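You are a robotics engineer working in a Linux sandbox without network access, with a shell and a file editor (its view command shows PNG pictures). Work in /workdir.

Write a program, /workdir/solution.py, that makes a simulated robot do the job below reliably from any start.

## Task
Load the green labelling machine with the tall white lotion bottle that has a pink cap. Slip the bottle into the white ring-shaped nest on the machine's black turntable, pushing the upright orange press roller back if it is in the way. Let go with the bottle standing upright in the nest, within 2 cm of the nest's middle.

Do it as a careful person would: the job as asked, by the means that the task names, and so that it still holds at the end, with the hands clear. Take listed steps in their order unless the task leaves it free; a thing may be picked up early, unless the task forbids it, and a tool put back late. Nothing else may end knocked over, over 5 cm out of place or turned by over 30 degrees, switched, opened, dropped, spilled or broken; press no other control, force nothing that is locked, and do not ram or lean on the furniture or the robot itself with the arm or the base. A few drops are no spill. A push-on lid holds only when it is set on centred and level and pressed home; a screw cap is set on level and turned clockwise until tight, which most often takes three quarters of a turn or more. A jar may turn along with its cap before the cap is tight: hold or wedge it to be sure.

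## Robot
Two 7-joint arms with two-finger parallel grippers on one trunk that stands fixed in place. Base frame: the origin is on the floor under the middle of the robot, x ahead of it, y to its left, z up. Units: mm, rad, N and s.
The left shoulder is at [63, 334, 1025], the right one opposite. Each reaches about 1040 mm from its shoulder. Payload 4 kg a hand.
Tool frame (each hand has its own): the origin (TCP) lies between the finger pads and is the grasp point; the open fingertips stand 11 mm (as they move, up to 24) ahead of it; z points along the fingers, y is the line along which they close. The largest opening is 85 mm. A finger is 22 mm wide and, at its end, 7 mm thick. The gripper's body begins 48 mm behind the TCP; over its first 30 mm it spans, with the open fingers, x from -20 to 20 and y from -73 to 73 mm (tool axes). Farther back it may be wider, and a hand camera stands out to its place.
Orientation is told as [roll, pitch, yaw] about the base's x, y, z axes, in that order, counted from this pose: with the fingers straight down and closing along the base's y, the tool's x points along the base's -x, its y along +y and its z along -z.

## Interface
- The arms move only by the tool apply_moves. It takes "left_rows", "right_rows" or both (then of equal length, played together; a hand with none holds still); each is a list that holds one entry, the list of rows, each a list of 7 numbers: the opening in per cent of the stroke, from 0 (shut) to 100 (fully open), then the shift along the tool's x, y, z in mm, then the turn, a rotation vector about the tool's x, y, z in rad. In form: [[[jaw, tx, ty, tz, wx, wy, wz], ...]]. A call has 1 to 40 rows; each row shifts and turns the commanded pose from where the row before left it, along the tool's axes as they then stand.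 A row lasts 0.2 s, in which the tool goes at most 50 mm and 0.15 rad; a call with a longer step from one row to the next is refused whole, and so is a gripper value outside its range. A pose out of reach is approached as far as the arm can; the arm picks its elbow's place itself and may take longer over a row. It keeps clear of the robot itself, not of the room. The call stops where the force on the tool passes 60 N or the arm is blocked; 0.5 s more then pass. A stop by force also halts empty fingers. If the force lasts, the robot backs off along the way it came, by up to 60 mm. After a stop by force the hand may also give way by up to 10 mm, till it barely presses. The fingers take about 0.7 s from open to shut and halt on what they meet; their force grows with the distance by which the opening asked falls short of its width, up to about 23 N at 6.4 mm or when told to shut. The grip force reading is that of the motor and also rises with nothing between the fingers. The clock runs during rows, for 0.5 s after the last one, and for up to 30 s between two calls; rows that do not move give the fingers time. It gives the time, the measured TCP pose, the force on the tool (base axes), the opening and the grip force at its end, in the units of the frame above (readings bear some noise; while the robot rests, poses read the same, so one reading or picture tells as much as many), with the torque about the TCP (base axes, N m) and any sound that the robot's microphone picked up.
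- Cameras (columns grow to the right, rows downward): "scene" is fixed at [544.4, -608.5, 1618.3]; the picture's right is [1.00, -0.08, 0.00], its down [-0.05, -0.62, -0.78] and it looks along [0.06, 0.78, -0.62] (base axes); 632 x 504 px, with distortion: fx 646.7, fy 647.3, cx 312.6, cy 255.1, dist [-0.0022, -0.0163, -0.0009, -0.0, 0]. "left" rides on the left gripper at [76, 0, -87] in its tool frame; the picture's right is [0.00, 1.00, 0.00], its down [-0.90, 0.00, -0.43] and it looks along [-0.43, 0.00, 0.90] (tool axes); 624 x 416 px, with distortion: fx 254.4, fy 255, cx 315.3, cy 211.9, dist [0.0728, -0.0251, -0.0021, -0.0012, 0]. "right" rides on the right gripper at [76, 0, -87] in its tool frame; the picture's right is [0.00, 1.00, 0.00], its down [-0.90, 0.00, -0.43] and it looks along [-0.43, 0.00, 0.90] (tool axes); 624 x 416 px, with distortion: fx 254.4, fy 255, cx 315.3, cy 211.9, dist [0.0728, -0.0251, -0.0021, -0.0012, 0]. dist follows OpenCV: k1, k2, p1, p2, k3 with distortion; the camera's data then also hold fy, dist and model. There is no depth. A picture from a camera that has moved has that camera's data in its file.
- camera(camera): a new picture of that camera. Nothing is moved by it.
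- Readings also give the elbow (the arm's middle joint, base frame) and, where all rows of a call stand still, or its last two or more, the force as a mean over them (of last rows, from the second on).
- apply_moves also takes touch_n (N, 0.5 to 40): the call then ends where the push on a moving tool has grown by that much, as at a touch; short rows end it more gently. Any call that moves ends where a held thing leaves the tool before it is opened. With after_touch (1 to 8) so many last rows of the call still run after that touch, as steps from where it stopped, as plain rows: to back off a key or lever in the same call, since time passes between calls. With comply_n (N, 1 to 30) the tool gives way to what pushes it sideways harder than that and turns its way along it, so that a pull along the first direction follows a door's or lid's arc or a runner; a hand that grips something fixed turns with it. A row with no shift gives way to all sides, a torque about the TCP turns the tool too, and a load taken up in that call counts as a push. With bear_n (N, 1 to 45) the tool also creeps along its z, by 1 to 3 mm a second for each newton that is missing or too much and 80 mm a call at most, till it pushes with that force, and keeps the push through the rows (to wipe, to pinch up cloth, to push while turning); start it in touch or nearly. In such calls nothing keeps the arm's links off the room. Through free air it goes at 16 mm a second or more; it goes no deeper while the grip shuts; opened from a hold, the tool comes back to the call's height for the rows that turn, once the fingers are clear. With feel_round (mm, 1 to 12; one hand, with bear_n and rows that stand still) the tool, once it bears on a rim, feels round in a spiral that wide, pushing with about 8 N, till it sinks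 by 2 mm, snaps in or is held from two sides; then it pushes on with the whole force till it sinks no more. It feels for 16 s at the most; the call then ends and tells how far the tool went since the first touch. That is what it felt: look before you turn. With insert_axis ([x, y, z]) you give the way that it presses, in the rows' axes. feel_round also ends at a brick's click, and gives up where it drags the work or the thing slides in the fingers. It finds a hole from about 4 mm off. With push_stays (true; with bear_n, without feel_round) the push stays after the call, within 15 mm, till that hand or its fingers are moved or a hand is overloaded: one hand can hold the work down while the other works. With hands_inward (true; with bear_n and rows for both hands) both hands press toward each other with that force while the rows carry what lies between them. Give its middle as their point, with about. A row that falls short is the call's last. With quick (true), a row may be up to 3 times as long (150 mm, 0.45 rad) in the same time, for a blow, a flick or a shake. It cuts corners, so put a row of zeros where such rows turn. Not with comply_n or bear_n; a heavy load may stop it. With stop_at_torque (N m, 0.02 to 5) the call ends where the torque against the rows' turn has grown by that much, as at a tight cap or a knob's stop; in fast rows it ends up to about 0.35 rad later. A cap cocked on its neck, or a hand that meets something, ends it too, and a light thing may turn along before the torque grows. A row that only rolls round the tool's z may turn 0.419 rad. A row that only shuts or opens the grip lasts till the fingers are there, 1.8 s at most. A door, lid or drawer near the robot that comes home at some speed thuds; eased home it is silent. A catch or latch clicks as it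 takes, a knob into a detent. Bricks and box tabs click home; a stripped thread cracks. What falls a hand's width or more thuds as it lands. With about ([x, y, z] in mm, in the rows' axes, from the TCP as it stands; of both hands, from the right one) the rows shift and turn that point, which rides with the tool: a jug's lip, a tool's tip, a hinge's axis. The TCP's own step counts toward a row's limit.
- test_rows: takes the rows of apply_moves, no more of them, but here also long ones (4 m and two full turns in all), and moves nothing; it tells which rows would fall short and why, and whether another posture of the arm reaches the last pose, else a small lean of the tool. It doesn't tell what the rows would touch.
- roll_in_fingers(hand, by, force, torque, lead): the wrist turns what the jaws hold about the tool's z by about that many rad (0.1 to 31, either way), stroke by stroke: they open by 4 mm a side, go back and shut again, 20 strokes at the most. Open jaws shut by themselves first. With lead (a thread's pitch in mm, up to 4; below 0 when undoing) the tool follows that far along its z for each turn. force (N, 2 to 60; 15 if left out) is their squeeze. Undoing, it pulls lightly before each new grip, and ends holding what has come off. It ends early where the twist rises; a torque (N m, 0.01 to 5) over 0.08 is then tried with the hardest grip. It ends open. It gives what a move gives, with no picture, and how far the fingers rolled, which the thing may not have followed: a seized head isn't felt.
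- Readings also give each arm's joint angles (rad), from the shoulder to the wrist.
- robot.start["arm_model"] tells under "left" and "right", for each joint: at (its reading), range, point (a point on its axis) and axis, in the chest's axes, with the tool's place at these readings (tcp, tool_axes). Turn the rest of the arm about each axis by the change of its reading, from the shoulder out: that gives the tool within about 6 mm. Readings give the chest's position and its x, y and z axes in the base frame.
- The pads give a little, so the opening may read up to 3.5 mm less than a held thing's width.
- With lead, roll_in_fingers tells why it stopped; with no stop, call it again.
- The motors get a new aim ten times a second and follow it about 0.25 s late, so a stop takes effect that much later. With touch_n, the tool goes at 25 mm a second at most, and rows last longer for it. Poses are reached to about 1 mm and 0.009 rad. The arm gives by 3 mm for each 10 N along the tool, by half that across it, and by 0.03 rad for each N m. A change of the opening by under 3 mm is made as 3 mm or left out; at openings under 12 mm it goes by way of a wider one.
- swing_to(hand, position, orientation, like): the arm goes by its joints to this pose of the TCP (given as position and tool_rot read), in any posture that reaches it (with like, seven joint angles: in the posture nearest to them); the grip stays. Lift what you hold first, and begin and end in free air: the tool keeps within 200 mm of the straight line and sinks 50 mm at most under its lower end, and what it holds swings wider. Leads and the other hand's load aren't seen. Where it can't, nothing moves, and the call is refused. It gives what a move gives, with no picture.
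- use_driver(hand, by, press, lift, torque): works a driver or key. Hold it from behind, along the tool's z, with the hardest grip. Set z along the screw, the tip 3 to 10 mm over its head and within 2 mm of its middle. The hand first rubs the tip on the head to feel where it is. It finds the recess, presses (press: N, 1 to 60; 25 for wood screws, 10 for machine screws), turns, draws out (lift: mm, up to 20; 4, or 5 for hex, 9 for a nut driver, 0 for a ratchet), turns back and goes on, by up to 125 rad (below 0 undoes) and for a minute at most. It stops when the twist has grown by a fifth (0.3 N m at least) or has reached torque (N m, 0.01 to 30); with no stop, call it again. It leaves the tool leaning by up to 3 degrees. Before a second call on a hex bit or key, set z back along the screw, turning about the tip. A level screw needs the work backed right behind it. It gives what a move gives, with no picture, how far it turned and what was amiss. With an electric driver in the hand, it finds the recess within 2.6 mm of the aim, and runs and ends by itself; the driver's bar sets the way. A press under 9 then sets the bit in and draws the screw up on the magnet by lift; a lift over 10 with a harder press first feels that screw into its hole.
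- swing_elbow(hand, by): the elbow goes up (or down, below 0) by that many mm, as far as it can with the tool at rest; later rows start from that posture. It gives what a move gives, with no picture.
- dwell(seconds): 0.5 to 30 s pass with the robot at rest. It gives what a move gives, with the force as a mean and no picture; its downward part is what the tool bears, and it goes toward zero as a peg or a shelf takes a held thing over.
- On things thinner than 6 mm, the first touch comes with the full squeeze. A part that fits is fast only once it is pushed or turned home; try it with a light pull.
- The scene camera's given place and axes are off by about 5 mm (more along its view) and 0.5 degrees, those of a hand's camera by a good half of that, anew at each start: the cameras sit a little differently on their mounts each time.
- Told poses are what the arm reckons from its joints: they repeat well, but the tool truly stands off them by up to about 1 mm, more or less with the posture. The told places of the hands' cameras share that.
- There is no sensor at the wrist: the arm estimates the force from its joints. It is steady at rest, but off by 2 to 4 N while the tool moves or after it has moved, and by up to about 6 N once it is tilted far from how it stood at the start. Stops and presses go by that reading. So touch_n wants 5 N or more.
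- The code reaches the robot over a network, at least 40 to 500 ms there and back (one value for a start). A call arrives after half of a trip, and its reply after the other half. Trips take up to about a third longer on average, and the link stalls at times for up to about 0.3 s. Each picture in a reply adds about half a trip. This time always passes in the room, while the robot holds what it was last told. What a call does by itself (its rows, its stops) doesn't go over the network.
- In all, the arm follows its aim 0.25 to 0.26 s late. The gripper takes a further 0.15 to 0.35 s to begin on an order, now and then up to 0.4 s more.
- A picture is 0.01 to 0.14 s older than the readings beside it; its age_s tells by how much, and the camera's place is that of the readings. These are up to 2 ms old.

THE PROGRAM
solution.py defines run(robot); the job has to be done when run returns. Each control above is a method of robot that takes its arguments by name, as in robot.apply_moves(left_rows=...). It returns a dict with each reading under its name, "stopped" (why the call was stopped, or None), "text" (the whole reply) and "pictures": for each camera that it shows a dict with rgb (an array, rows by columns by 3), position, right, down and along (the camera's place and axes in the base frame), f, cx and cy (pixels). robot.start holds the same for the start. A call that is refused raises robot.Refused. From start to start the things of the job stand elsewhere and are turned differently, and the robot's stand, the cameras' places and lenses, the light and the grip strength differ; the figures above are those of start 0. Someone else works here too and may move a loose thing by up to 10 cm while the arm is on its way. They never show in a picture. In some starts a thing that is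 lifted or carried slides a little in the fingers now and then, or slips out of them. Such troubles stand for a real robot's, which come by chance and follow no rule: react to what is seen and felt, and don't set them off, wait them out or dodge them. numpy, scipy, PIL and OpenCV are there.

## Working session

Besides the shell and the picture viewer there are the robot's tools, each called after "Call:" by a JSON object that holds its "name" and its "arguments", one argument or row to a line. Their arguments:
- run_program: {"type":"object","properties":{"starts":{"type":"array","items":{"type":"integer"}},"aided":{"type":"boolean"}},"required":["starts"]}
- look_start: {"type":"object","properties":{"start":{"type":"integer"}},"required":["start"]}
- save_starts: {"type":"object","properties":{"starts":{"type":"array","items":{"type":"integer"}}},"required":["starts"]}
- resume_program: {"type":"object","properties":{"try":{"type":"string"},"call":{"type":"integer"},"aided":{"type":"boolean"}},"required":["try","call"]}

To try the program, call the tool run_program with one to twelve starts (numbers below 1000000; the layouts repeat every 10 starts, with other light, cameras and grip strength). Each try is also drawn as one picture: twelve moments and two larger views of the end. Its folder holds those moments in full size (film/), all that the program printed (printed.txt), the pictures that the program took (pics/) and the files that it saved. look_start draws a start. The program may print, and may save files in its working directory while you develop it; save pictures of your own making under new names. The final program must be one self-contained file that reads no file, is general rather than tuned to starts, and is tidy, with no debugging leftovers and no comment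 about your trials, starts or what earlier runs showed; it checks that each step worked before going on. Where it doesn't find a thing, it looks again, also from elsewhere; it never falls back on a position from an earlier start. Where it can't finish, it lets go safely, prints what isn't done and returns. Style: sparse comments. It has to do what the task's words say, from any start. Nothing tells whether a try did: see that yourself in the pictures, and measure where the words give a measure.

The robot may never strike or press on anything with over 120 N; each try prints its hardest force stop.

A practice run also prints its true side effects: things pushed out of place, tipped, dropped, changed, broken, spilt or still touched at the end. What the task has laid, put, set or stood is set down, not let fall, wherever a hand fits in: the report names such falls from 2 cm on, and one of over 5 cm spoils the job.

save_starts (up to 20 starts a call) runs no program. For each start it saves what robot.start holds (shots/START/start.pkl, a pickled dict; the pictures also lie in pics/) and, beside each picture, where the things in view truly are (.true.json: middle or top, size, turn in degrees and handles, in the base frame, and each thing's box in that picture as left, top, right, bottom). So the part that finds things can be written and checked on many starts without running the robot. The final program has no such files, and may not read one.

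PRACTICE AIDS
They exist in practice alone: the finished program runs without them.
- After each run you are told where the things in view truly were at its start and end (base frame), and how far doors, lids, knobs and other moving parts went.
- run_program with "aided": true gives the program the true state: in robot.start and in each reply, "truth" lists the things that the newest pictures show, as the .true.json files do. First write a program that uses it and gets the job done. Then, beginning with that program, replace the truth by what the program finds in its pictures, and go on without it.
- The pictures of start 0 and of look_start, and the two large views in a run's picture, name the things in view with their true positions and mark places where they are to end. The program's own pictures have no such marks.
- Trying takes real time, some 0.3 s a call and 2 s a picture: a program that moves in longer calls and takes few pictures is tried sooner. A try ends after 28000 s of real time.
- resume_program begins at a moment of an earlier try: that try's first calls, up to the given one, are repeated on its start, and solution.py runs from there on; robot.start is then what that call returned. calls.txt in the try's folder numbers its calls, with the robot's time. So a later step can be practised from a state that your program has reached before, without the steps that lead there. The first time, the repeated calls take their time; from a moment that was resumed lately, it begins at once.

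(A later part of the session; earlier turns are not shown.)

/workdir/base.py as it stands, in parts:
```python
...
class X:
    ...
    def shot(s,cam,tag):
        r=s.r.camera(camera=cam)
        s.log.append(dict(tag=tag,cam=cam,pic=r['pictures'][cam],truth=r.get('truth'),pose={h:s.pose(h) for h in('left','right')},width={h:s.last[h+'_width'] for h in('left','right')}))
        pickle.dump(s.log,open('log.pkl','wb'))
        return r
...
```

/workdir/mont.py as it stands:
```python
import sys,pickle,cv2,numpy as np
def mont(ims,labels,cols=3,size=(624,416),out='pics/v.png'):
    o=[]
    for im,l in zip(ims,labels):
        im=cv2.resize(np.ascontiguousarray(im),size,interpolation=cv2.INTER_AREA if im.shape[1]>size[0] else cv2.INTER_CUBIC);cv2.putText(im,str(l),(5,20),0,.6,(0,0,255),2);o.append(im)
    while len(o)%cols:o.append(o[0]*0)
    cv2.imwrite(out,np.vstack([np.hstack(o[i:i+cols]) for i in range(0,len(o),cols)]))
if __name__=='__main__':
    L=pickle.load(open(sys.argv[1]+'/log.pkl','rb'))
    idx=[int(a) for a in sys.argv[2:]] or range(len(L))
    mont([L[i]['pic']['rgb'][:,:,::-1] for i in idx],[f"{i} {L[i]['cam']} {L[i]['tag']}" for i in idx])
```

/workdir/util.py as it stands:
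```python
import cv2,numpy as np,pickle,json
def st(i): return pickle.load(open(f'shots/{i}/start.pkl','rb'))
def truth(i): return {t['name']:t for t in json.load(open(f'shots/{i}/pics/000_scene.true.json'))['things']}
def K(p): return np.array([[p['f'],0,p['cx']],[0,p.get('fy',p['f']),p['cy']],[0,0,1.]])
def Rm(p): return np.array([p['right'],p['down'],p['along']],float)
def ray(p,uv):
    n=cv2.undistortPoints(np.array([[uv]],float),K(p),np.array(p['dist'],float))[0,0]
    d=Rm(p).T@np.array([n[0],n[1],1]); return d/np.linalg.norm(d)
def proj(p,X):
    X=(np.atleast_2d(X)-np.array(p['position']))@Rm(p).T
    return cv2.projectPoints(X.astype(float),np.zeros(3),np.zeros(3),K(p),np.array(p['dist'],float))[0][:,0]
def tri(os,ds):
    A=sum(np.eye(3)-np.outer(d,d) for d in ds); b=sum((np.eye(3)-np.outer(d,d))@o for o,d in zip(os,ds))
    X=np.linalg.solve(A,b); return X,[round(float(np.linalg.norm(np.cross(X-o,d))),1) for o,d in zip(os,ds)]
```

Call:
{"name": "run_program", "arguments": {
  "starts": [9,0,2,3,4,5],
  "aided": true
}}

```text
start 9: the program ran to its end; ended at 55 s after 31 calls; force stops 0; side effects: labeller roller is still touched; pack bottle1 is still touched; picture: runs/005_start9/film.png
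truly, at the start (base frame, mm): lotion bottle middle [595.0, -57.0, 960.0], turned -171.0 degrees; bottle labeller turntable nest top [809.0, -225.0, 982.0], turned -90.0 degrees
truly, at the end (base frame, mm): lotion bottle middle [811.0, -223.0, 1058.0], turned -167.0 degrees; bottle labeller turntable nest top [809.0, -225.0, 982.0], turned -90.0 degrees; bottle labeller press roller middle [856.0, -225.0, 1049.0], slid to -0.0 (shut 0.0, open 26.0); bottle labeller turntable middle [809.0, -225.0, 982.0], turned to 0.0 degrees (shut 0.0, open 360.0); bottle labeller middle [859.0, -180.0, 997.0], turned -90.0 degrees; fitted label roll middle [899.0, -70.0, 1000.0], turned -90.0 degrees; bottle labeller crank middle [809.0, -394.0, 981.0], turned to 0.0 degrees (shut 0.0, open 360.0); narrow labelling cabinet drawer middle [761.0, -205.0, 677.0], slid to 0.0 (shut 0.0, open 360.0); blister sealer temp dial middle [782.0, -600.0, 956.0], turned to 0.0 degrees (shut 0.0, open 70.0)
truly, parts that move: checkweigher power switch turns from 0 (shut) to 24 (open) degrees: -0 at the start, -0 to -0 on the way, -0 at the end; checkweigher tare key slides from 0 (shut) to 3 (open) mm: -0 at the start, -0 to -0 on the way, -0 at the end; bottle labeller press roller slides from 0 (shut) to 26 (open) mm: -0 at the start, -0 to -0 on the way, -0 at the end; bottle labeller turntable turns from 0 (shut) to 360 (open) degrees: -0 at the start, -0 to -0 on the way, 0 at the end; bottle labeller crank turns from 0 (shut) to 360 (open) degrees: -0 at the start, -0 to -0 on the way, 0 at the end; blister sealer temp dial turns from 0 (shut) to 70 (open) degrees: 0 at the start, 0 to 0 on the way, 0 at the end; narrow labelling cabinet drawer slides from 0 (shut) to 360 (open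) mm: 0 at the start, 0 to 0 on the way, 0 at the end; narrow labelling cabinet key turns from 0 (shut) to 90 (open) degrees: -0 at the start, -0 to -0 on the way, -0 at the end
-57.0, 960.0] 0 -171.0
left 27.4 [ 754.9 -182.1 1164.2] err [1.92 0.92 0.2 ] F [2.8, -0.9, -1.0] w 85.3 0.0 q [0.452, 0.742, -0.41, 1.014, 0.74, 0.34, -0.511]
left 30.4 [ 524.7   -2.6 1152.6] err [2.22 1.1  0.6 ] F [3.4, -0.6, -1.1] w 85.3 0.0 q [1.03, 0.044, 0.44, 2.073, 0.374, -0.115, -0.374]
   bottle [595.0, -57.0, 960.0] 0 -171.0
left 32.8 [536.5 -12.2 996.4] err [ 1.93  0.38 -0.6 ] F [2.4, -0.2, -1.2] w 85.3 0.0 q [0.983, 0.436, 0.482, 2.292, 0.246, -0.714, -0.333]
   bottle [595.0, -57.0, 960.0] 0 -171.0
left 35.6 [597.6 -56.7 962.5] err [2.6 0.3 0.5] F [1.5, 0.1, -0.8] w 85.3 0.2 q [0.923, 0.623, 0.428, 2.077, 0.246, -0.688, -0.391]
   bottle [595.0, -57.0, 960.0] 0 -171.0
left 38.9 [597.2 -56.7 962.6] err [2.2 0.3 0.6] F [1.7, 0.7, 1.2] w 44.3 24.1 q [0.923, 0.625, 0.428, 2.079, 0.244, -0.695, -0.391]
   bottle [596.0, -56.0, 960.0] 0 -170.0
left 41.9 [ 596.8  -57.  1142.5] err [1.8 0.  0.5] F [2.0, -0.9, -4.2] w 44.0 24.2 q [0.756, 0.262, 0.173, 1.84, 0.532, -0.108, -0.553]
   bottle [595.0, -56.0, 1138.0] 0 -167.0
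   OFF lifted [ 1.8 -1.   4.5]
left 45.2 [ 757.6 -182.9 1136.3] err [ 2.82  1.12 -0.2 ] F [2.5, -0.2, -4.0] w 44.0 24.1 q [0.497, 0.749, -0.288, 1.066, 0.649, 0.246, -0.49]
   bottle [756.0, -182.0, 1133.0] 0 -167.0
   OFF before [ 1.6 -0.9  3.3]
left 47.4 [ 773.2 -194.5 1090.2] err [ 2.61  1.42 -0.1 ] F [2.0, 0.4, -3.2] w 44.0 23.1 q [0.539, 0.824, -0.204, 1.056, 0.656, 0.164, -0.532]
   bottle [772.0, -193.0, 1086.0] 0 -167.0
   OFF before2 [ 1.2 -1.5  4.2]
left 49.4 [ 813.3 -225.4 1091.3] err [3.1 1.1 0.1] F [1.4, -1.0, -2.8] w 44.0 23.9 q [0.52, 0.986, -0.356, 0.744, 0.639, 0.337, -0.379]
   bottle [812.0, -224.0, 1087.0] 0 -167.0
   OFF over [ 1.3 -1.4  4.3]
left 51.1 [ 813.7 -224.4 1082.3] err [3.4 2.  0. ] F [2.6, 0.1, -2.2] w 44.0 24.2 q [0.524, 0.986, -0.335, 0.766, 0.644, 0.307, -0.398]
   bottle [812.0, -224.0, 1078.0] 0 -167.0
   OFF over2 [ 1.7 -0.4  4.3]
STOP stopped in row 10 (left hand): the force on the tool changed by as much as was asked; the commanded pose now lies on the row's line, as far along as the tool got
["left joints allow a turn about the tool's z of: [3.84, -3.665]", "stopped in row 10 (left hand): the force on the tool changed by as much as was asked; the commanded pose now lies on the row's line, as far along as the tool got"]
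left 54.4 [ 812.6 -224.1 1061.3] err [1.9 1.3 9. ] F [1.4, -0.3, -2.9] w 44.0 23.9 q [0.532, 0.993, -0.288, 0.812, 0.646, 0.25, -0.438]
   bottle [811.0, -223.0, 1058.0] 0 -167.0

start 0: the program ran to its end; ended at 51 s after 35 calls; force stops 0; side effects: none; picture: runs/005_start0/film.png
truly, at the start (base frame, mm): lotion bottle middle [944.0, 210.0, 960.0], turned 65.0 degrees; bottle labeller turntable nest top [809.0, -125.0, 982.0], turned -90.0 degrees
truly, at the end (base frame, mm): lotion bottle middle [809.0, -127.0, 1052.0], turned 41.0 degrees; bottle labeller turntable nest top [809.0, -125.0, 982.0], turned -90.0 degrees; bottle labeller press roller middle [856.0, -125.0, 1049.0], slid to -0.0 (shut 0.0, open 26.0); bottle labeller turntable middle [809.0, -125.0, 982.0], turned to 0.0 degrees (shut 0.0, open 360.0); bottle labeller middle [859.0, -80.0, 997.0], turned -90.0 degrees; fitted label roll middle [899.0, 30.0, 1000.0], turned -90.0 degrees; bottle labeller crank middle [809.0, -294.0, 981.0], turned to 0.0 degrees (shut 0.0, open 360.0); blister sealer temp dial middle [782.0, -500.0, 956.0], turned to 0.0 degrees (shut 0.0, open 70.0); narrow labelling cabinet drawer middle [761.0, -105.0, 677.0], slid to 0.0 (shut 0.0, open 360.0); blister sealer power switch middle [790.0, -565.0, 952.0], turned to -0.0 degrees (shut 0.0, open 24.0)
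truly, parts that move: checkweigher power switch turns from 0 (shut) to 24 (open) degrees: -0 at the start, -0 to -0 on the way, -0 at the end; checkweigher tare key slides from 0 (shut) to 3 (open) mm: -0 at the start, -0 to -0 on the way, -0 at the end; bottle labeller crank turns from 0 (shut) to 360 (open) degrees: -0 at the start, -0 to -0 on the way, 0 at the end; bottle labeller press roller slides from 0 (shut) to 26 (open) mm: -0 at the start, -0 to -0 on the way, -0 at the end; bottle labeller turntable turns from 0 (shut) to 360 (open) degrees: -0 at the start, -0 to -0 on the way, 0 at the end; blister sealer temp dial turns from 0 (shut) to 70 (open) degrees: 0 at the start, 0 to 0 on the way, 0 at the end; blister sealer power switch turns from 0 (shut) to 24 (open) degrees: -0 at the start, -0 to -0 on the way, -0 at the end; narrow labelling cabinet drawer slides from 0 (shut) to 360 (open) mm: 0 at the start, 0 to 0 on the way, 0 at the end
  bottle [944.0, 210.0, 960.0] 0 65.0
left 23.3 [ 748.7  -88.5 1164.7] err [-0.68 -0.18  0.7 ] F [1.3, -2.6, 1.6] w 85.2 0.0 q [0.354, 0.585, -0.328, 1.283, 0.778, 0.204, -0.632]
left 25.9 [ 855.1  221.2 1153.1] err [ 0.22 -1.34  1.1 ] F [-0.3, 0.8, 1.5] w 85.2 0.1 q [-0.019, 0.576, -0.253, 1.323, 0.719, 0.148, -0.611]
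   bottle [944.0, 210.0, 960.0] 0 65.0
left 27.5 [870.8 220.3 999.3] err [ 1.07 -0.15  2.3 ] F [-1.9, -1.6, 1.1] w 85.2 0.0 q [0.342, 0.789, 0.372, 1.491, 0.583, -0.319, -0.768]
   bottle [944.0, 210.0, 960.0] 0 65.0
left 29.6 [945.  210.  963.8] err [1.  0.  1.8] F [-0.8, -1.3, 0.7] w 85.2 0.0 q [0.23, 0.972, 0.218, 1.173, 0.667, -0.18, -0.806]
   bottle [944.0, 210.0, 960.0] 0 65.0
left 32.2 [944.8 209.9 963.8] err [ 0.8 -0.1  1.8] F [-0.1, -2.4, 0.9] w 43.9 21.8 q [0.239, 0.972, 0.229, 1.173, 0.656, -0.175, -0.808]
   bottle [944.0, 210.0, 961.0] 0 65.0
left 35.2 [ 943.9  209.6 1145.1] err [-0.1 -0.4  3.1] F [2.2, -1.7, -3.1] w 43.9 21.5 q [-0.037, 0.834, -0.433, 0.904, 0.754, 0.358, -0.48]
   bottle [943.0, 210.0, 1142.0] 0 65.0
   OFF lifted [ 0.9 -0.4  3.1]
left 39.6 [ 750.3  -88.2 1136.3] err [0.02 0.52 1.2 ] F [-1.6, -3.3, -1.8] w 43.9 21.7 q [0.421, 0.595, -0.201, 1.34, 0.829, 0.103, -0.74]
   bottle [750.0, -88.0, 1133.0] 0 41.0
   OFF before [ 0.3 -0.2  3.3]
left 40.7 [ 767.2  -98.6 1093.8] err [0.48 0.4  3.5 ] F [-1.2, -0.3, -1.9] w 43.9 21.8 q [0.524, 0.668, -0.023, 1.337, 0.81, -0.009, -0.792]
   bottle [766.0, -99.0, 1090.0] 0 41.0
   OFF before2 [1.2 0.4 3.8]
left 42.7 [ 809.6 -126.1 1092.5] err [-0.6 -1.5  1.7] F [-1.5, -0.6, -2.2] w 43.9 22.2 q [0.415, 0.806, -0.269, 1.1, 0.902, 0.159, -0.742]
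   bottle [809.0, -126.0, 1089.0] 0 41.0
   OFF over [ 0.6 -0.1  3.5]
left 43.6 [ 809.3 -126.  1083.6] err [-0.3 -0.9  2.1] F [-0.5, -0.9, -2.7] w 43.9 21.9 q [0.438, 0.808, -0.22, 1.117, 0.904, 0.126, -0.771]
   bottle [808.0, -126.0, 1081.0] 0 41.0
   OFF over2 [1.3 0.  2.6]
["left joints allow a turn about the tool's z of: [4.363, -4.363]"]
left 46.5 [ 810.3 -126.4 1055.5] err [ 0.  -1.4  4.9] F [-1.0, -2.3, 2.0] w 43.9 21.5 q [0.51, 0.827, -0.065, 1.159, 0.881, 0.023, -0.84]
   bottle [810.0, -126.0, 1052.0] 0 41.0
left 48.1 [ 810.1 -125.9 1053.4] err [-0.2  0.5 -2.1] F [0.1, -2.2, 0.3] w 64.4 0.0 q [0.49, 0.831, -0.105, 1.148, 0.894, 0.052, -0.824]
left 50.4 [ 733.9  -79.5 1093. ] err [ 0.25 -0.26 -2.5 ] F [-1.5, -2.5, -0.2] w 64.4 0.0 q [0.613, 0.585, 0.117, 1.487, 0.812, -0.087, -0.848]
   bottle [809.0, -127.0, 1052.0] 0 41.0

start 2: the program ran to its end; ended at 43 s after 31 calls; force stops 0; side effects: pack bottle1 is still touched; picture: runs/005_start2/film.png
truly, at the start (base frame, mm): lotion bottle middle [844.0, 218.0, 960.0], turned -164.0 degrees; bottle labeller turntable nest top [809.0, -125.0, 982.0], turned -90.0 degrees
truly, at the end (base frame, mm): lotion bottle middle [811.0, -123.0, 1069.0], turned 174.0 degrees; bottle labeller turntable nest top [809.0, -125.0, 982.0], turned -90.0 degrees; bottle labeller press roller middle [856.0, -125.0, 1049.0], slid to -0.0 (shut 0.0, open 26.0); bottle labeller turntable middle [809.0, -125.0, 982.0], turned to -0.0 degrees (shut 0.0, open 360.0); bottle labeller middle [859.0, -80.0, 997.0], turned -90.0 degrees; fitted label roll middle [899.0, 30.0, 1000.0], turned -90.0 degrees; bottle labeller crank middle [809.0, -294.0, 981.0], turned to -0.0 degrees (shut 0.0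, open 360.0); blister sealer temp dial middle [782.0, -500.0, 956.0], turned to 0.0 degrees (shut 0.0, open 70.0); narrow labelling cabinet drawer middle [761.0, -105.0, 677.0], slid to 0.0 (shut 0.0, open 360.0); blister sealer power switch middle [790.0, -565.0, 952.0], turned to -0.0 degrees (shut 0.0, open 24.0)
truly, parts that move: checkweigher power switch turns from 0 (shut) to 24 (open) degrees: -0 at the start, -0 to -0 on the way, -0 at the end; checkweigher tare key slides from 0 (shut) to 3 (open) mm: -0 at the start, -0 to -0 on the way, -0 at the end; bottle labeller crank turns from 0 (shut) to 360 (open) degrees: -0 at the start, -0 to -0 on the way, -0 at the end; bottle labeller press roller slides from 0 (shut) to 26 (open) mm: -0 at the start, -0 to -0 on the way, -0 at the end; bottle labeller turntable turns from 0 (shut) to 360 (open) degrees: -0 at the start, -0 to -0 on the way, -0 at the end; blister sealer temp dial turns from 0 (shut) to 70 (open) degrees: 0 at the start, 0 to 0 on the way, 0 at the end; blister sealer power switch turns from 0 (shut) to 24 (open) degrees: -0 at the start, -0 to -0 on the way, -0 at the end; narrow labelling cabinet drawer slides from 0 (shut) to 360 (open) mm: 0 at the start, 0 to 0 on the way, 0 at the end
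.696]
   bottle [844.0, 218.0, 960.0] 0 -164.0
left 23.5 [ 750.4  -86.9 1164.1] err [1.02 1.42 0.1 ] F [-0.6, 0.6, 0.9] w 85.3 0.1 q [0.358, 0.586, -0.321, 1.279, 0.768, 0.206, -0.627]
left 26.1 [ 755.4  231.7 1153.1] err [0.42 0.48 1.1 ] F [-0.4, -0.8, 1.8] w 85.3 0.2 q [0.161, 0.337, 0.038, 1.695, 0.707, -0.04, -0.709]
   bottle [844.0, 218.0, 960.0] 0 -164.0
left 27.7 [770.3 231.  998. ] err [0.49 1.98 1.  ] F [0.5, 0.1, 2.7] w 85.3 0.1 q [0.463, 0.635, 0.489, 1.871, 0.4, -0.515, -0.576]
   bottle [844.0, 218.0, 960.0] 0 -164.0
left 29.6 [844.9 219.6 963.1] err [0.9 1.6 1.1] F [-0.4, 0.5, 3.6] w 85.3 0.0 q [0.4, 0.813, 0.438, 1.616, 0.428, -0.445, -0.653]
   bottle [844.0, 218.0, 960.0] 0 -164.0
left 32.0 [844.6 219.5 963. ] err [0.6 1.5 1. ] F [-0.4, 0.4, 3.9] w 44.3 24.1 q [0.4, 0.813, 0.438, 1.618, 0.428, -0.447, -0.653]
   bottle [845.0, 220.0, 960.0] 0 -163.0
left 34.2 [ 844.8  220.5 1143.2] err [0.8 2.5 1.2] F [0.4, 0.1, 0.2] w 44.3 23.7 q [0.031, 0.553, -0.169, 1.382, 0.74, 0.098, -0.668]
   bottle [845.0, 220.0, 1140.0] 0 -163.0
   OFF lifted [-0.2  0.5  3.2]
left 37.8 [ 750.5  -86.9 1135.7] err [1.32 0.92 0.5 ] F [-1.1, -0.1, 0.9] w 44.3 23.3 q [0.419, 0.595, -0.208, 1.337, 0.833, 0.117, -0.738]
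   bottle [750.0, -87.0, 1132.0] 0 174.0
   OFF before [0.5 0.1 3.7]
left 38.8 [ 768.6  -97.7 1092.4] err [1.68 1.   1.7 ] F [-0.8, -1.6, -0.2] w 44.3 23.7 q [0.522, 0.672, -0.03, 1.328, 0.819, 0.009, -0.798]
   bottle [769.0, -98.0, 1089.0] 0 174.0
   OFF before2 [-0.4  0.3  3.4]
left 40.0 [ 810.8 -122.7 1091.3] err [2.2 2.  0.9] F [-0.9, 0.9, -0.6] w 44.3 23.6 q [0.426, 0.805, -0.246, 1.098, 0.834, 0.161, -0.686]
   bottle [811.0, -123.0, 1089.0] 0 174.0
   OFF over [-0.2  0.3  2.3]
left 40.9 [ 810.6 -123.  1081.1] err [1.8 1.7 0.8] F [-0.1, 0.3, 0.0] w 44.3 23.4 q [0.445, 0.808, -0.201, 1.115, 0.836, 0.127, -0.71]
   bottle [810.0, -123.0, 1078.0] 0 174.0
   OFF over2 [0.6 0.  3.1]
STOP stopped in row 7 (left hand): the force on the tool changed by as much as was asked; the commanded pose now lies on the row's line, as far along as the tool got
["left joints allow a turn about the tool's z of: [4.189, -4.189]", "stopped in row 7 (left hand): the force on the tool changed by as much as was asked; the commanded pose now lies on the row's line, as far along as the tool got"]
left 42.9 [ 811.5 -123.2 1071.8] err [ 1.9  1.8 20.7] F [-1.8, -0.5, 0.3] w 44.3 23.5 q [0.463, 0.817, -0.161, 1.126, 0.831, 0.099, -0.73]
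   bottle [811.0, -123.0, 1070.0] 0 174.0

start 3: the program ran to its end; ended at 58 s after 35 calls; force stops 0; side effects: none; picture: runs/005_start3/film.png
truly, at the start (base frame, mm): lotion bottle middle [666.0, 180.0, 960.0], turned -30.0 degrees; bottle labeller turntable nest top [859.0, -125.0, 982.0], turned -90.0 degrees
truly, at the end (base frame, mm): lotion bottle middle [858.0, -125.0, 1052.0], turned -46.0 degrees; bottle labeller turntable nest top [859.0, -125.0, 982.0], turned -90.0 degrees; bottle labeller press roller middle [906.0, -125.0, 1049.0], slid to -0.0 (shut 0.0, open 26.0); bottle labeller turntable middle [859.0, -125.0, 982.0], turned to 0.0 degrees (shut 0.0, open 360.0); bottle labeller middle [909.0, -80.0, 997.0], turned -90.0 degrees; fitted label roll middle [949.0, 30.0, 1000.0], turned -90.0 degrees; bottle labeller crank middle [859.0, -294.0, 981.0], turned to 0.0 degrees (shut 0.0, open 360.0); narrow labelling cabinet drawer middle [811.0, -105.0, 677.0], slid to 0.0 (shut 0.0, open 360.0); blister sealer temp dial middle [832.0, -500.0, 956.0], turned to 0.0 degrees (shut 0.0, open 70.0); blister sealer power switch middle [840.0, -565.0, 952.0], turned to -0.0 degrees (shut 0.0, open 24.0)
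truly, parts that move: checkweigher power switch turns from 0 (shut) to 24 (open) degrees: -0 at the start, -0 to -0 on the way, -0 at the end; checkweigher tare key slides from 0 (shut) to 3 (open) mm: -0 at the start, -0 to -0 on the way, -0 at the end; bottle labeller crank turns from 0 (shut) to 360 (open) degrees: -0 at the start, -0 to -0 on the way, 0 at the end; bottle labeller press roller slides from 0 (shut) to 26 (open) mm: -0 at the start, -0 to -0 on the way, -0 at the end; bottle labeller turntable turns from 0 (shut) to 360 (open) degrees: -0 at the start, -0 to -0 on the way, 0 at the end; blister sealer temp dial turns from 0 (shut) to 70 (open) degrees: 0 at the start, 0 to 0 on the way, 0 at the end; blister sealer power switch turns from 0 (shut) to 24 (open) degrees: -0 at the start, -0 to -0 on the way, -0 at the end; narrow labelling cabinet drawer slides from 0 (shut) to 360 (open) mm: 0 at the start, 0 to 0 on the way, 0 at the end
 ] F [-1.5, -1.2, -0.2] w 85.1 0.1 q [0.33, 0.7, -0.382, 1.087, 0.726, 0.297, -0.525]
left 29.6 [ 578.1  202.4 1151.9] err [-0.7   0.13 -0.1 ] F [-1.7, -1.5, -2.1] w 85.1 0.0 q [0.967, -0.075, 0.703, 2.169, -0.304, -0.108, 0.344]
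   bottle [666.0, 180.0, 960.0] 0 -30.0
left 33.1 [593.5 198.2 997.8] err [ 0.17 -0.36  0.8 ] F [-4.2, 0.5, -1.1] w 85.1 0.1 q [0.937, 0.478, 0.941, 2.407, 0.45, -0.831, -0.588]
   bottle [666.0, 180.0, 960.0] 0 -30.0
left 35.3 [666.7 180.  962.3] err [0.7 0.  0.3] F [-3.5, 0.0, -2.1] w 85.1 0.0 q [0.827, 0.682, 0.841, 2.204, 0.429, -0.838, -0.698]
   bottle [666.0, 180.0, 960.0] 0 -30.0
left 38.8 [665.9 179.7 962.9] err [-0.1 -0.3  0.9] F [-4.7, 0.1, 0.3] w 43.7 33.8 q [0.829, 0.681, 0.841, 2.206, 0.429, -0.838, -0.696]
   bottle [666.0, 180.0, 960.0] 0 -30.0
left 41.5 [ 666.3  180.  1142.8] err [0.3 0.  0.8] F [-3.4, 0.3, -4.3] w 43.7 32.8 q [0.75, 0.195, 0.616, 1.955, 0.894, -0.183, -0.939]
   bottle [667.0, 180.0, 1139.0] 0 -30.0
   OFF lifted [-0.7  0.   3.8]
left 45.1 [ 797.6  -90.8 1135.3] err [-0.06 -0.77 -0.5 ] F [-2.3, 0.3, -2.1] w 43.7 32.5 q [0.258, 0.745, -0.532, 1.145, 1.138, 0.297, -0.848]
   bottle [798.0, -91.0, 1132.0] 0 -46.0
   OFF before [-0.4  0.2  3.3]
left 46.8 [ 815.  -100.4 1089.2] err [-0.29 -0.58 -1.1 ] F [-2.4, 0.4, -2.7] w 43.7 33.0 q [0.333, 0.806, -0.38, 1.136, 1.203, 0.195, -0.977]
   bottle [815.0, -100.0, 1086.0] 0 -46.0
   OFF before2 [ 0.  -0.4  3.2]
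left 48.4 [ 858.2 -125.7 1089.5] err [-0.8 -0.3 -0.7] F [-2.4, -0.1, -4.5] w 43.7 33.2 q [0.309, 0.974, -0.593, 0.855, 1.101, 0.358, -0.675]
   bottle [859.0, -126.0, 1086.0] 0 -46.0
   OFF over [-0.8  0.3  3.5]
left 49.6 [ 857.5 -124.9 1080.1] err [-0.7 -0.2 -1.4] F [-2.0, -1.0, -1.5] w 43.7 33.0 q [0.312, 0.97, -0.559, 0.881, 1.115, 0.326, -0.717]
   bottle [858.0, -125.0, 1077.0] 0 -46.0
   OFF over2 [-0.5  0.1  3.1]
["left joints allow a turn about the tool's z of: [4.014, -4.014]"]
left 52.8 [ 858.1 -124.8 1055.4] err [-0.4  0.1  4.3] F [-0.6, -0.5, 3.5] w 43.7 33.0 q [0.33, 0.981, -0.489, 0.925, 1.197, 0.262, -0.848]
   bottle [858.0, -125.0, 1052.0] 0 -46.0
["left joints allow a turn about the tool's z of: [4.014, -3.84]"]
left 55.7 [ 857.8 -125.  1050.2] err [-0.3 -0.2 -5.2] F [-2.2, -1.1, -0.9] w 63.6 0.0 q [0.335, 0.984, -0.485, 0.922, 1.189, 0.271, -0.852]
left 57.6 [ 779.6  -79.1 1095.6] err [-0.53  0.74  0.2 ] F [-2.4, -1.0, -2.9] w 63.6 0.1 q [0.44, 0.675, -0.127, 1.319, 1.271, 0.045, -1.203]
   bottle [858.0, -125.0, 1052.0] 0 -46.0

start 4: the program crashed; ended at 0 s after 1 calls; force stops 0; side effects: none; picture: runs/005_start4/film.png
truly, at the start (base frame, mm): lotion bottle middle [724.0, 156.0, 960.0], turned 44.0 degrees; bottle labeller turntable nest top [809.0, -175.0, 982.0], turned -90.0 degrees; cream pot middle [659.0, 630.0, 921.0], turned -90.0 degrees
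truly, at the end (base frame, mm): lotion bottle middle [724.0, 156.0, 960.0], turned 44.0 degrees; bottle labeller turntable nest top [809.0, -175.0, 982.0], turned -90.0 degrees; cream pot middle [659.0, 630.0, 921.0], turned -90.0 degrees
Traceback (most recent call last):
  File "solution.py", line 44, in run
    x.swing('left',(590,270,1260),tool_rot(rad(25),rad(-20)),like)
    ~~~~~~~^^^^^^^^^^^^^^^^^^^^^^^^^^^^^^^^^^^^^^^^^^^^^^^^^^^^^^^
  File "solution.py", line 29, in swing
    r=s.keep(s.r.swing_to(hand=h,position=list(map(float,p)),orientation=list(map(float,Rot.from_matrix(R@R0).as_euler('xyz'))),like=like))
             ~~~~~~~~~~~~^^^^^^^^^^^^^^^^^^^^^^^^^^^^^^^^^^^^^^^^^^^^^^^^^^^^^^^^^^^^^^^^^^^^^^^^^^^^^^^^^^^^^^^^^^^^^^^^^^^^^^^^^^^^^^^^^
Refused: it found no way there; nothing moved

start 5: the program ran to its end; ended at 49 s after 35 calls; force stops 0; side effects: none; picture: runs/005_start5/film.png
truly, at the start (base frame, mm): lotion bottle middle [640.0, 1.0, 960.0], turned -48.0 degrees; bottle labeller turntable nest top [809.0, -125.0, 982.0], turned -90.0 degrees
truly, at the end (base frame, mm): lotion bottle middle [810.0, -125.0, 1052.0], turned -49.0 degrees; bottle labeller turntable nest top [809.0, -125.0, 982.0], turned -90.0 degrees; bottle labeller press roller middle [856.0, -125.0, 1049.0], slid to -0.0 (shut 0.0, open 26.0); bottle labeller turntable middle [809.0, -125.0, 982.0], turned to -0.0 degrees (shut 0.0, open 360.0); bottle labeller middle [859.0, -80.0, 997.0], turned -90.0 degrees; fitted label roll middle [899.0, 30.0, 1000.0], turned -90.0 degrees; bottle labeller crank middle [809.0, -294.0, 981.0], turned to -0.0 degrees (shut 0.0, open 360.0); blister sealer temp dial middle [782.0, -500.0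, 956.0], turned to 0.0 degrees (shut 0.0, open 70.0); blister sealer power switch middle [790.0, -565.0, 952.0], turned to -0.0 degrees (shut 0.0, open 24.0); narrow labelling cabinet drawer middle [761.0, -105.0, 677.0], slid to 0.0 (shut 0.0, open 360.0)
truly, parts that move: checkweigher power switch turns from 0 (shut) to 24 (open) degrees: -0 at the start, -0 to -0 on the way, -0 at the end; bottle labeller crank turns from 0 (shut) to 360 (open) degrees: -0 at the start, -0 to -0 on the way, -0 at the end; bottle labeller press roller slides from 0 (shut) to 26 (open) mm: -0 at the start, -0 to -0 on the way, -0 at the end; bottle labeller turntable turns from 0 (shut) to 360 (open) degrees: -0 at the start, -0 to -0 on the way, -0 at the end; blister sealer temp dial turns from 0 (shut) to 70 (open) degrees: 0 at the start, 0 to 0 on the way, 0 at the end; checkweigher tare key slides from 0 (shut) to 3 (open) mm: -0 at the start, -0 to -0 on the way, -0 at the end; blister sealer power switch turns from 0 (shut) to 24 (open) degrees: -0 at the start, -0 to -0 on the way, -0 at the end; narrow labelling cabinet drawer slides from 0 (shut) to 360 (open) mm: 0 at the start, 0 to 0 on the way, 0 at the end
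 -0.456]
   bottle [640.0, 1.0, 960.0] 0 -48.0
left 28.3 [575.1  38.9 997. ] err [0.06 0.41 0.  ] F [-1.8, -0.5, 2.4] w 85.1 0.1 q [0.993, 0.469, 0.646, 2.278, 0.337, -0.726, -0.457]
   bottle [640.0, 1.0, 960.0] 0 -48.0
left 30.3 [640.8   1.3 962.1] err [0.8 0.3 0.1] F [-2.6, -0.7, 2.7] w 85.1 0.0 q [0.909, 0.658, 0.571, 2.063, 0.33, -0.703, -0.529]
   bottle [640.0, 1.0, 960.0] 0 -48.0
left 32.8 [640.4   1.2 962.5] err [0.4 0.2 0.5] F [-2.9, -0.9, 2.8] w 43.6 40.9 q [0.909, 0.658, 0.571, 2.065, 0.33, -0.705, -0.527]
   bottle [641.0, 2.0, 960.0] 0 -48.0
left 35.4 [ 641.     1.3 1142.9] err [1.  0.3 0.9] F [-3.6, -1.6, -0.8] w 43.6 41.3 q [0.684, 0.274, 0.225, 1.822, 0.726, -0.113, -0.75]
   bottle [641.0, 1.0, 1140.0] 0 -48.0
   OFF lifted [0.  0.3 2.9]
left 37.6 [ 750.6  -87.6 1135.3] err [1.22 0.42 0.4 ] F [-1.5, 0.4, -1.1] w 43.6 41.4 q [0.408, 0.599, -0.229, 1.335, 0.906, 0.127, -0.805]
   bottle [751.0, -87.0, 1132.0] 0 -49.0
   OFF before [-0.4 -0.6  3.3]
left 39.0 [ 766.1  -99.3 1091.3] err [0.08 0.1  1.  ] F [-2.0, -1.0, -0.6] w 43.6 41.7 q [0.532, 0.67, -0.021, 1.335, 0.895, 0.009, -0.883]
   bottle [766.0, -99.0, 1089.0] 0 -49.0
   OFF before2 [ 0.1 -0.3  2.3]
left 40.5 [ 809.9 -124.9 1089.3] err [0.8 0.4 0. ] F [-2.1, -1.1, -1.1] w 43.6 41.4 q [0.417, 0.81, -0.271, 1.096, 0.908, 0.171, -0.745]
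   bottle [810.0, -124.0, 1087.0] 0 -49.0
   OFF over [-0.1 -0.9  2.3]
left 41.6 [ 809.7 -125.3 1080.5] err [0.8 0.6 0.2] F [-0.8, -2.0, -0.6] w 43.6 41.2 q [0.44, 0.812, -0.222, 1.114, 0.909, 0.138, -0.777]
   bottle [809.0, -125.0, 1078.0] 0 -49.0
   OFF over2 [ 0.7 -0.3  2.5]
STOP stopped in row 10 (left hand): the force on the tool changed by as much as was asked; the commanded pose now lies on the row's line, as far along as the tool got
["left joints allow a turn about the tool's z of: [4.363, -4.363]", "stopped in row 10 (left hand): the force on the tool changed by as much as was asked; the commanded pose now lies on the row's line, as far along as the tool got"]
left 44.8 [ 810.2 -124.8 1054.3] err [0.5 0.5 3.8] F [-1.9, -0.1, 3.3] w 43.6 41.7 q [0.504, 0.827, -0.079, 1.155, 0.895, 0.044, -0.843]
   bottle [810.0, -125.0, 1052.0] 0 -49.0
left 46.7 [ 810.2 -124.8 1054.3] err [0. 0. 0.] F [-1.5, -0.4, 2.5] w 64.4 0.1 q [0.503, 0.827, -0.08, 1.155, 0.895, 0.044, -0.843]
left 48.3 [ 733.   -77.4 1094. ] err [-0.55  0.24 -0.3 ] F [0.2, -1.8, 0.2] w 64.4 0.1 q [0.634, 0.579, 0.15, 1.497, 0.808, -0.099, -0.86]
   bottle [810.0, -125.0, 1052.0] 0 -49.0
```

```bash
cd /workdir; for d in runs/005_*; do echo $d; grep -e OFF -e STOP $d/printed.txt; done
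```

```text
runs/005_start0
   OFF lifted [ 0.9 -0.4  3.1]
   OFF before [ 0.3 -0.2  3.3]
   OFF before2 [1.2 0.4 3.8]
   OFF over [ 0.6 -0.1  3.5]
   OFF over2 [1.3 0.  2.6]
runs/005_start2
   OFF lifted [-0.2  0.5  3.2]
   OFF before [0.5 0.1 3.7]
   OFF before2 [-0.4  0.3  3.4]
   OFF over [-0.2  0.3  2.3]
   OFF over2 [0.6 0.  3.1]
STOP stopped in row 7 (left hand): the force on the tool changed by as much as was asked; the commanded pose now lies on the row's line, as far along as the tool got
runs/005_start3
   OFF lifted [-0.7  0.   3.8]
   OFF before [-0.4  0.2  3.3]
   OFF before2 [ 0.  -0.4  3.2]
   OFF over [-0.8  0.3  3.5]
   OFF over2 [-0.5  0.1  3.1]
runs/005_start4
runs/005_start5
   OFF lifted [0.  0.3 2.9]
   OFF before [-0.4 -0.6  3.3]
   OFF before2 [ 0.1 -0.3  2.3]
   OFF over [-0.1 -0.9  2.3]
   OFF over2 [ 0.7 -0.3  2.5]
STOP stopped in row 10 (left hand): the force on the tool changed by as much as was asked; the commanded pose now lies on the row's line, as far along as the tool got
runs/005_start9
   OFF lifted [ 1.8 -1.   4.5]
   OFF before [ 1.6 -0.9  3.3]
   OFF before2 [ 1.2 -1.5  4.2]
   OFF over [ 1.3 -1.4  4.3]
   OFF over2 [ 1.7 -0.4  4.3]
STOP stopped in row 10 (left hand): the force on the tool changed by as much as was asked; the commanded pose now lies on the row's line, as far along as the tool got
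```

```bash
cd /workdir; python3 - <<'E'
import pickle,glob,numpy as np
for d in ('005_start0','004_start1'):
  seen={}
  for l in pickle.load(open(f'runs/{d}/log.pkl','rb')):
    for t in l['truth'] or []: seen.setdefault(t['name'],t)
  for k,t in seen.items():
    if 'size' in t or 'weigh' in k: print(k,t.get('centre'),t.get('size'),t.get('foot_top_z'))
from mont import *
A=pickle.load(open('runs/005_start9/log.pkl','rb'));B=pickle.load(open('runs/005_start2/log.pkl','rb'))
print([l['tag'] for l in A])
L=[B[4],B[6],B[10],A[13]]
mont([l['pic']['rgb'][60:,130:500,::-1] for l in L],[l['cam']+' '+l['tag'] for l in L],2,(740,712))
E
```

```text
lotion bottle [944.0, 210.0, 960.0] [46.0, 46.0, 140.0] [890.0, 1030.0]
bottle labeller turntable nest None [50.0, 50.0] None
checkweigher power switch [797.0, 380.0, 932.0] None None
checkweigher tare key [797.0, 425.0, 932.0] None None
fitted label roll [899.0, 30.0, 1000.0] [90.0, 86.0, 50.0] [975.0, 1025.0]
bottle labeller [859.0, -80.0, 997.0] [360.0, 240.0, 215.0] [890.0, 1105.0]
checkweigher platter [959.0, 470.0, 960.0] None None
checkweigher [919.0, 470.0, 920.0] [240.0, 320.0, 60.0] [890.0, 950.0]
checkweigher plug [1242.0, 410.0, 1015.0] [36.0, 40.0, 43.0] [995.0, 1035.0]
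checkweigher cord [1178.0, 433.0, 913.0] None None
lotion bottle [703.0, 135.0, 960.0] [46.0, 46.0, 140.0] [890.0, 1030.0]
bottle labeller turntable nest None [50.0, 50.0] None
checkweigher power switch [747.0, 280.0, 932.0] None None
checkweigher tare key [747.0, 325.0, 932.0] None None
bottle labeller [809.0, -180.0, 997.0] [360.0, 240.0, 215.0] [890.0, 1105.0]
fitted label roll [849.0, -70.0, 1000.0] [90.0, 86.0, 50.0] [975.0, 1025.0]
checkweigher platter [909.0, 370.0, 960.0] None None
checkweigher [869.0, 370.0, 920.0] [240.0, 320.0, 60.0] [890.0, 950.0]
cream pot [609.0, 580.0, 921.0] [62.0, 62.0, 62.0] [890.0, 951.0]
['survey', 'survey', 'survey', 'nestfar', 'nestover', 'far', 'near', 'around', 'gripped', 'lifted', 'before', 'before2', 'over', 'over2', 'in']
```

View /workdir/pics/v.png

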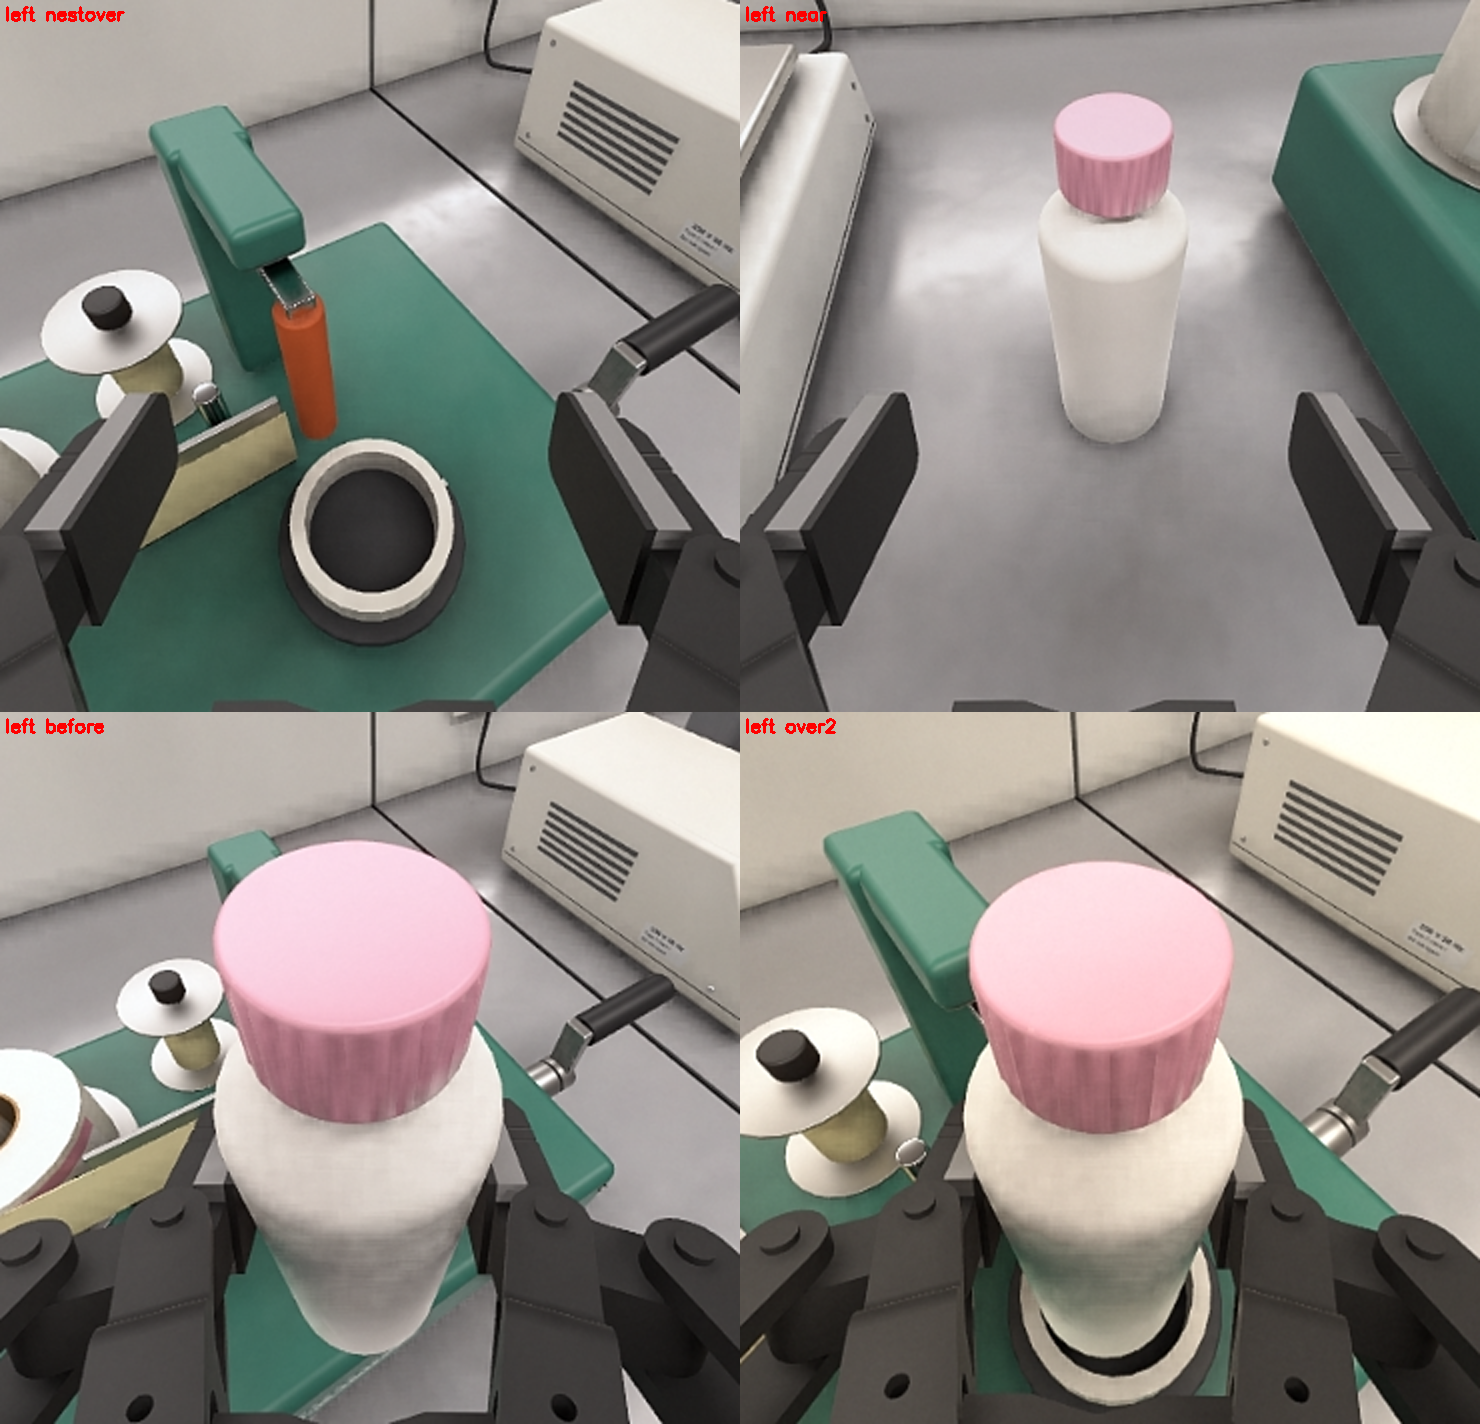

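```bash
cd /workdir; cat > vis0.py <<'E'
import cv2, numpy as np
from scipy.ndimage import map_coordinates
from scipy.optimize import least_squares
UP = np.array([0.0, 0.0, 1.0])
def unit(v):
    v = np.asarray(v, float)
    return v / np.linalg.norm(v, axis=-1, keepdims=True)
class View:
    def __init__(self, pic):
        self.origin = np.array(pic["position"], float)
        u, _, vt = np.linalg.svd(np.array([pic["right"], pic["down"], pic["along"]], float))
        self.axes = u @ vt
        self.f = float(pic["f"])
        self.K = np.array([[self.f, 0, pic["cx"]], [0, pic.get("fy", self.f), pic["cy"]], [0, 0, 1]], float)
        self.dist = np.array(pic.get("dist", np.zeros(5)), float)
        rgb = np.asarray(pic["rgb"], np.float32)
        px = cv2.blur(rgb,(3,3))[::4, ::4].reshape(-1, 3)
        px = px[(px.min(1) > 60) & (px.max(1) < 250)]
        cast=np.ones(3)
        for tol in (.25,.15):
            q=px/cast
            grey = px[np.ptp(q, axis=1) < tol * q.max(1)]
            cast = np.median(grey / grey.mean(1, keepdims=True), axis=0)
        self.cast=cast
        self.rgb = (rgb / cast).astype(np.float32)
        self.level=np.percentile(self.rgb.min(2),95)
    def project(self, pts):
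        c = (np.asarray(pts, float) - self.origin) @ self.axes.T
        z = np.maximum(c[..., 2], 1e-3)
        x, y = c[..., 0] / z, c[..., 1] / z
        r2 = np.minimum(x * x + y * y, 2.5)
        k1, k2, p1, p2, k3 = self.dist
        s = 1 + r2 * (k1 + r2 * (k2 + r2 * k3))
        xd = x * s + 2 * p1 * x * y + p2 * (r2 + 2 * x * x)
        yd = y * s + p1 * (r2 + 2 * y * y) + 2 * p2 * x * y
        return np.stack([xd, yd], -1) * np.diag(self.K)[:2] + self.K[:2, 2]
E
cat > t3.py <<'E'
from vis0 import *
from util import st,truth
import pickle,glob
np.set_printoptions(precision=2,suppress=True)
def rep(tag,v,b,n):
    def col(p):
        u=v.project(p).round().astype(int)
        if not(0<=u[0]<v.rgb.shape[1] and 0<=u[1]<v.rgb.shape[0]): return '-'
        r,g,bb=cv2.blur(v.rgb,(3,3))[u[1],u[0]];return '%.2f %+.2f %+.2f'%(max(r,g,bb)/v.level,(r-g)/max(r,g,bb),(bb-g)/max(r,g,bb))
    t=unit((v.origin-b)*[1,1,0])
    print(tag,v.cast,int(v.level),'|top',col(b+[0,0,70]),'|side',col(b+[0,0,60]+t*14),'|body',col(b+t*23),'|roller',col(n+[47,0,60]),'|deck',col(n+[-40,60,-7]))
for i in (0,1,3,9,12,13,15,16,17):
    T=truth(i);rep(i,View(st(i)['pictures']['scene']),np.array(T['lotion bottle']['centre']),np.array(T['bottle labeller turntable nest']['top']))
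for f in sorted(glob.glob('runs/00[45]*/log.pkl')):
    for l in pickle.load(open(f,'rb')):
        if l['tag'] in('near',) or l['tag']=='survey' and l['cam']=='left':
            T={t['name']:t for t in l['truth']}
            rep(f[5:15]+l['tag'],View(l['pic']),np.array(T['lotion bottle']['centre']),np.array(T['bottle labeller turntable nest']['top']))
E
python3 t3.py; grep -o "dict_keys.*" runs/003_start0/printed.txt
```

```text
0 [1.04 1.   0.97] 193 |top 1.06 +0.23 +0.05 |side 1.28 -0.01 -0.02 |body 1.13 +0.00 -0.04 |roller 0.96 +0.15 -0.21 |deck 0.73 -0.45 -0.13
1 [1.04 1.   0.96] 198 |top 1.19 +0.07 +0.08 |side 0.98 +0.28 +0.08 |body 1.02 -0.01 -0.03 |roller 0.66 +0.52 -0.22 |deck 0.73 +0.52 -0.22
3 [1.06 1.   0.94] 195 |top 0.97 +0.02 +0.02 |side 0.96 +0.26 +0.07 |body 1.00 +0.01 -0.03 |roller 0.37 -0.32 -0.19 |deck 0.71 -0.43 -0.11
9 [1.08 1.   0.93] 214 |top 1.09 +0.09 +0.07 |side 0.97 +0.03 -0.02 |body 0.88 +0.02 -0.04 |roller 0.66 +0.54 -0.23 |deck 0.68 -0.37 -0.11
12 [1.   0.98 1.02] 199 |top 1.21 +0.22 +0.07 |side 1.03 +0.05 -0.02 |body 0.92 -0.00 -0.04 |roller 0.37 -0.34 -0.11 |deck 0.69 -0.40 -0.11
13 [1.04 0.99 0.97] 181 |top 1.36 +0.17 +0.07 |side 0.96 +0.27 +0.07 |body 1.02 +0.01 -0.03 |roller 0.68 +0.53 -0.22 |deck 0.82 -0.26 -0.07
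15 [1.09 1.   0.91] 159 |top 1.17 +0.21 +0.09 |side 0.89 +0.18 +0.05 |body 0.91 -0.02 -0.02 |roller 0.61 +0.54 -0.23 |deck 0.56 +0.03 -0.06
16 [1.01 1.   1.  ] 186 |top 1.01 +0.07 +0.02 |side 0.93 +0.25 +0.07 |body 0.83 +0.02 -0.03 |roller 0.62 +0.48 -0.19 |deck 0.60 -0.41 -0.12
17 [1.04 1.   0.97] 201 |top 1.02 +0.21 +0.07 |side 1.07 +0.05 -0.02 |body 0.93 -0.00 -0.04 |roller 0.59 +0.43 -0.20 |deck 0.82 -0.22 -0.06
004_start1survey [1.01 1.   0.99] 197 |top 1.03 +0.23 +0.08 |side 0.68 +0.31 +0.08 |body 0.73 +0.02 -0.03 |roller 0.57 +0.55 -0.21 |deck 0.50 -0.46 -0.12
004_start1near [1.01 1.   0.99] 211 |top 1.04 +0.05 +0.06 |side 0.85 +0.29 +0.07 |body 0.88 +0.02 -0.03 |roller - |deck 0.59 -0.42 -0.12
004_start9survey [1.06 1.   0.94] 231 |top 1.02 +0.18 +0.09 |side 0.72 +0.31 +0.07 |body 0.77 +0.02 -0.04 |roller 0.57 +0.11 -0.13 |deck 0.58 -0.44 -0.12
004_start9near [1.05 1.   0.95] 192 |top 1.15 +0.09 +0.08 |side 0.84 +0.32 +0.06 |body 0.85 +0.04 -0.05 |roller - |deck 0.71 -0.34 -0.11
005_start0survey [1.03 1.   0.97] 228 |top 1.04 +0.16 +0.08 |side 0.82 +0.24 +0.06 |body 0.89 +0.00 -0.03 |roller 0.66 +0.54 -0.22 |deck 0.56 -0.45 -0.12
005_start0near [1.04 1.   0.96] 218 |top 1.12 +0.15 +0.08 |side 0.87 +0.28 +0.08 |body 0.94 +0.01 -0.02 |roller - |deck -
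005_start2survey [1.03 0.99 0.98] 248 |top 1.00 +0.12 +0.08 |side 0.77 +0.26 +0.07 |body 0.84 +0.01 -0.02 |roller 0.60 +0.53 -0.22 |deck 0.57 -0.44 -0.12
005_start2near [1.03 0.99 0.98] 223 |top 1.04 +0.10 +0.08 |side 0.82 +0.29 +0.08 |body 0.84 +0.01 -0.02 |roller - |deck -
005_start3survey [1.08 1.   0.92] 204 |top 1.02 +0.17 +0.09 |side 0.82 +0.24 +0.07 |body 0.76 +0.03 -0.03 |roller 0.64 +0.54 -0.22 |deck 0.57 -0.44 -0.13
005_start3near [1.08 0.99 0.93] 194 |top 1.12 +0.04 +0.07 |side 0.81 +0.31 +0.07 |body 0.83 +0.03 -0.05 |roller - |deck 0.67 -0.35 -0.12
005_start5survey [1.1  0.99 0.91] 213 |top 1.00 +0.20 +0.08 |side 0.66 +0.25 +0.05 |body 0.63 -0.00 +0.00 |roller 0.51 +0.30 -0.16 |deck 0.55 -0.43 -0.12
005_start5near [1.1  0.99 0.92] 201 |top 1.13 +0.11 +0.08 |side 0.84 +0.31 +0.06 |body 0.87 +0.03 -0.04 |roller - |deck 0.70 -0.33 -0.11
005_start9survey [1.06 1.   0.94] 231 |top 1.02 +0.18 +0.09 |side 0.73 +0.31 +0.07 |body 0.77 +0.02 -0.03 |roller 0.57 +0.14 -0.14 |deck 0.57 -0.44 -0.12
005_start9near [1.05 1.   0.95] 192 |top 1.15 +0.08 +0.07 |side 0.85 +0.32 +0.07 |body 0.86 +0.03 -0.05 |roller - |deck 0.71 -0.33 -0.12
dict_keys(['stopped', 'text', 'taken', 'truth', 'pictures'])
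```

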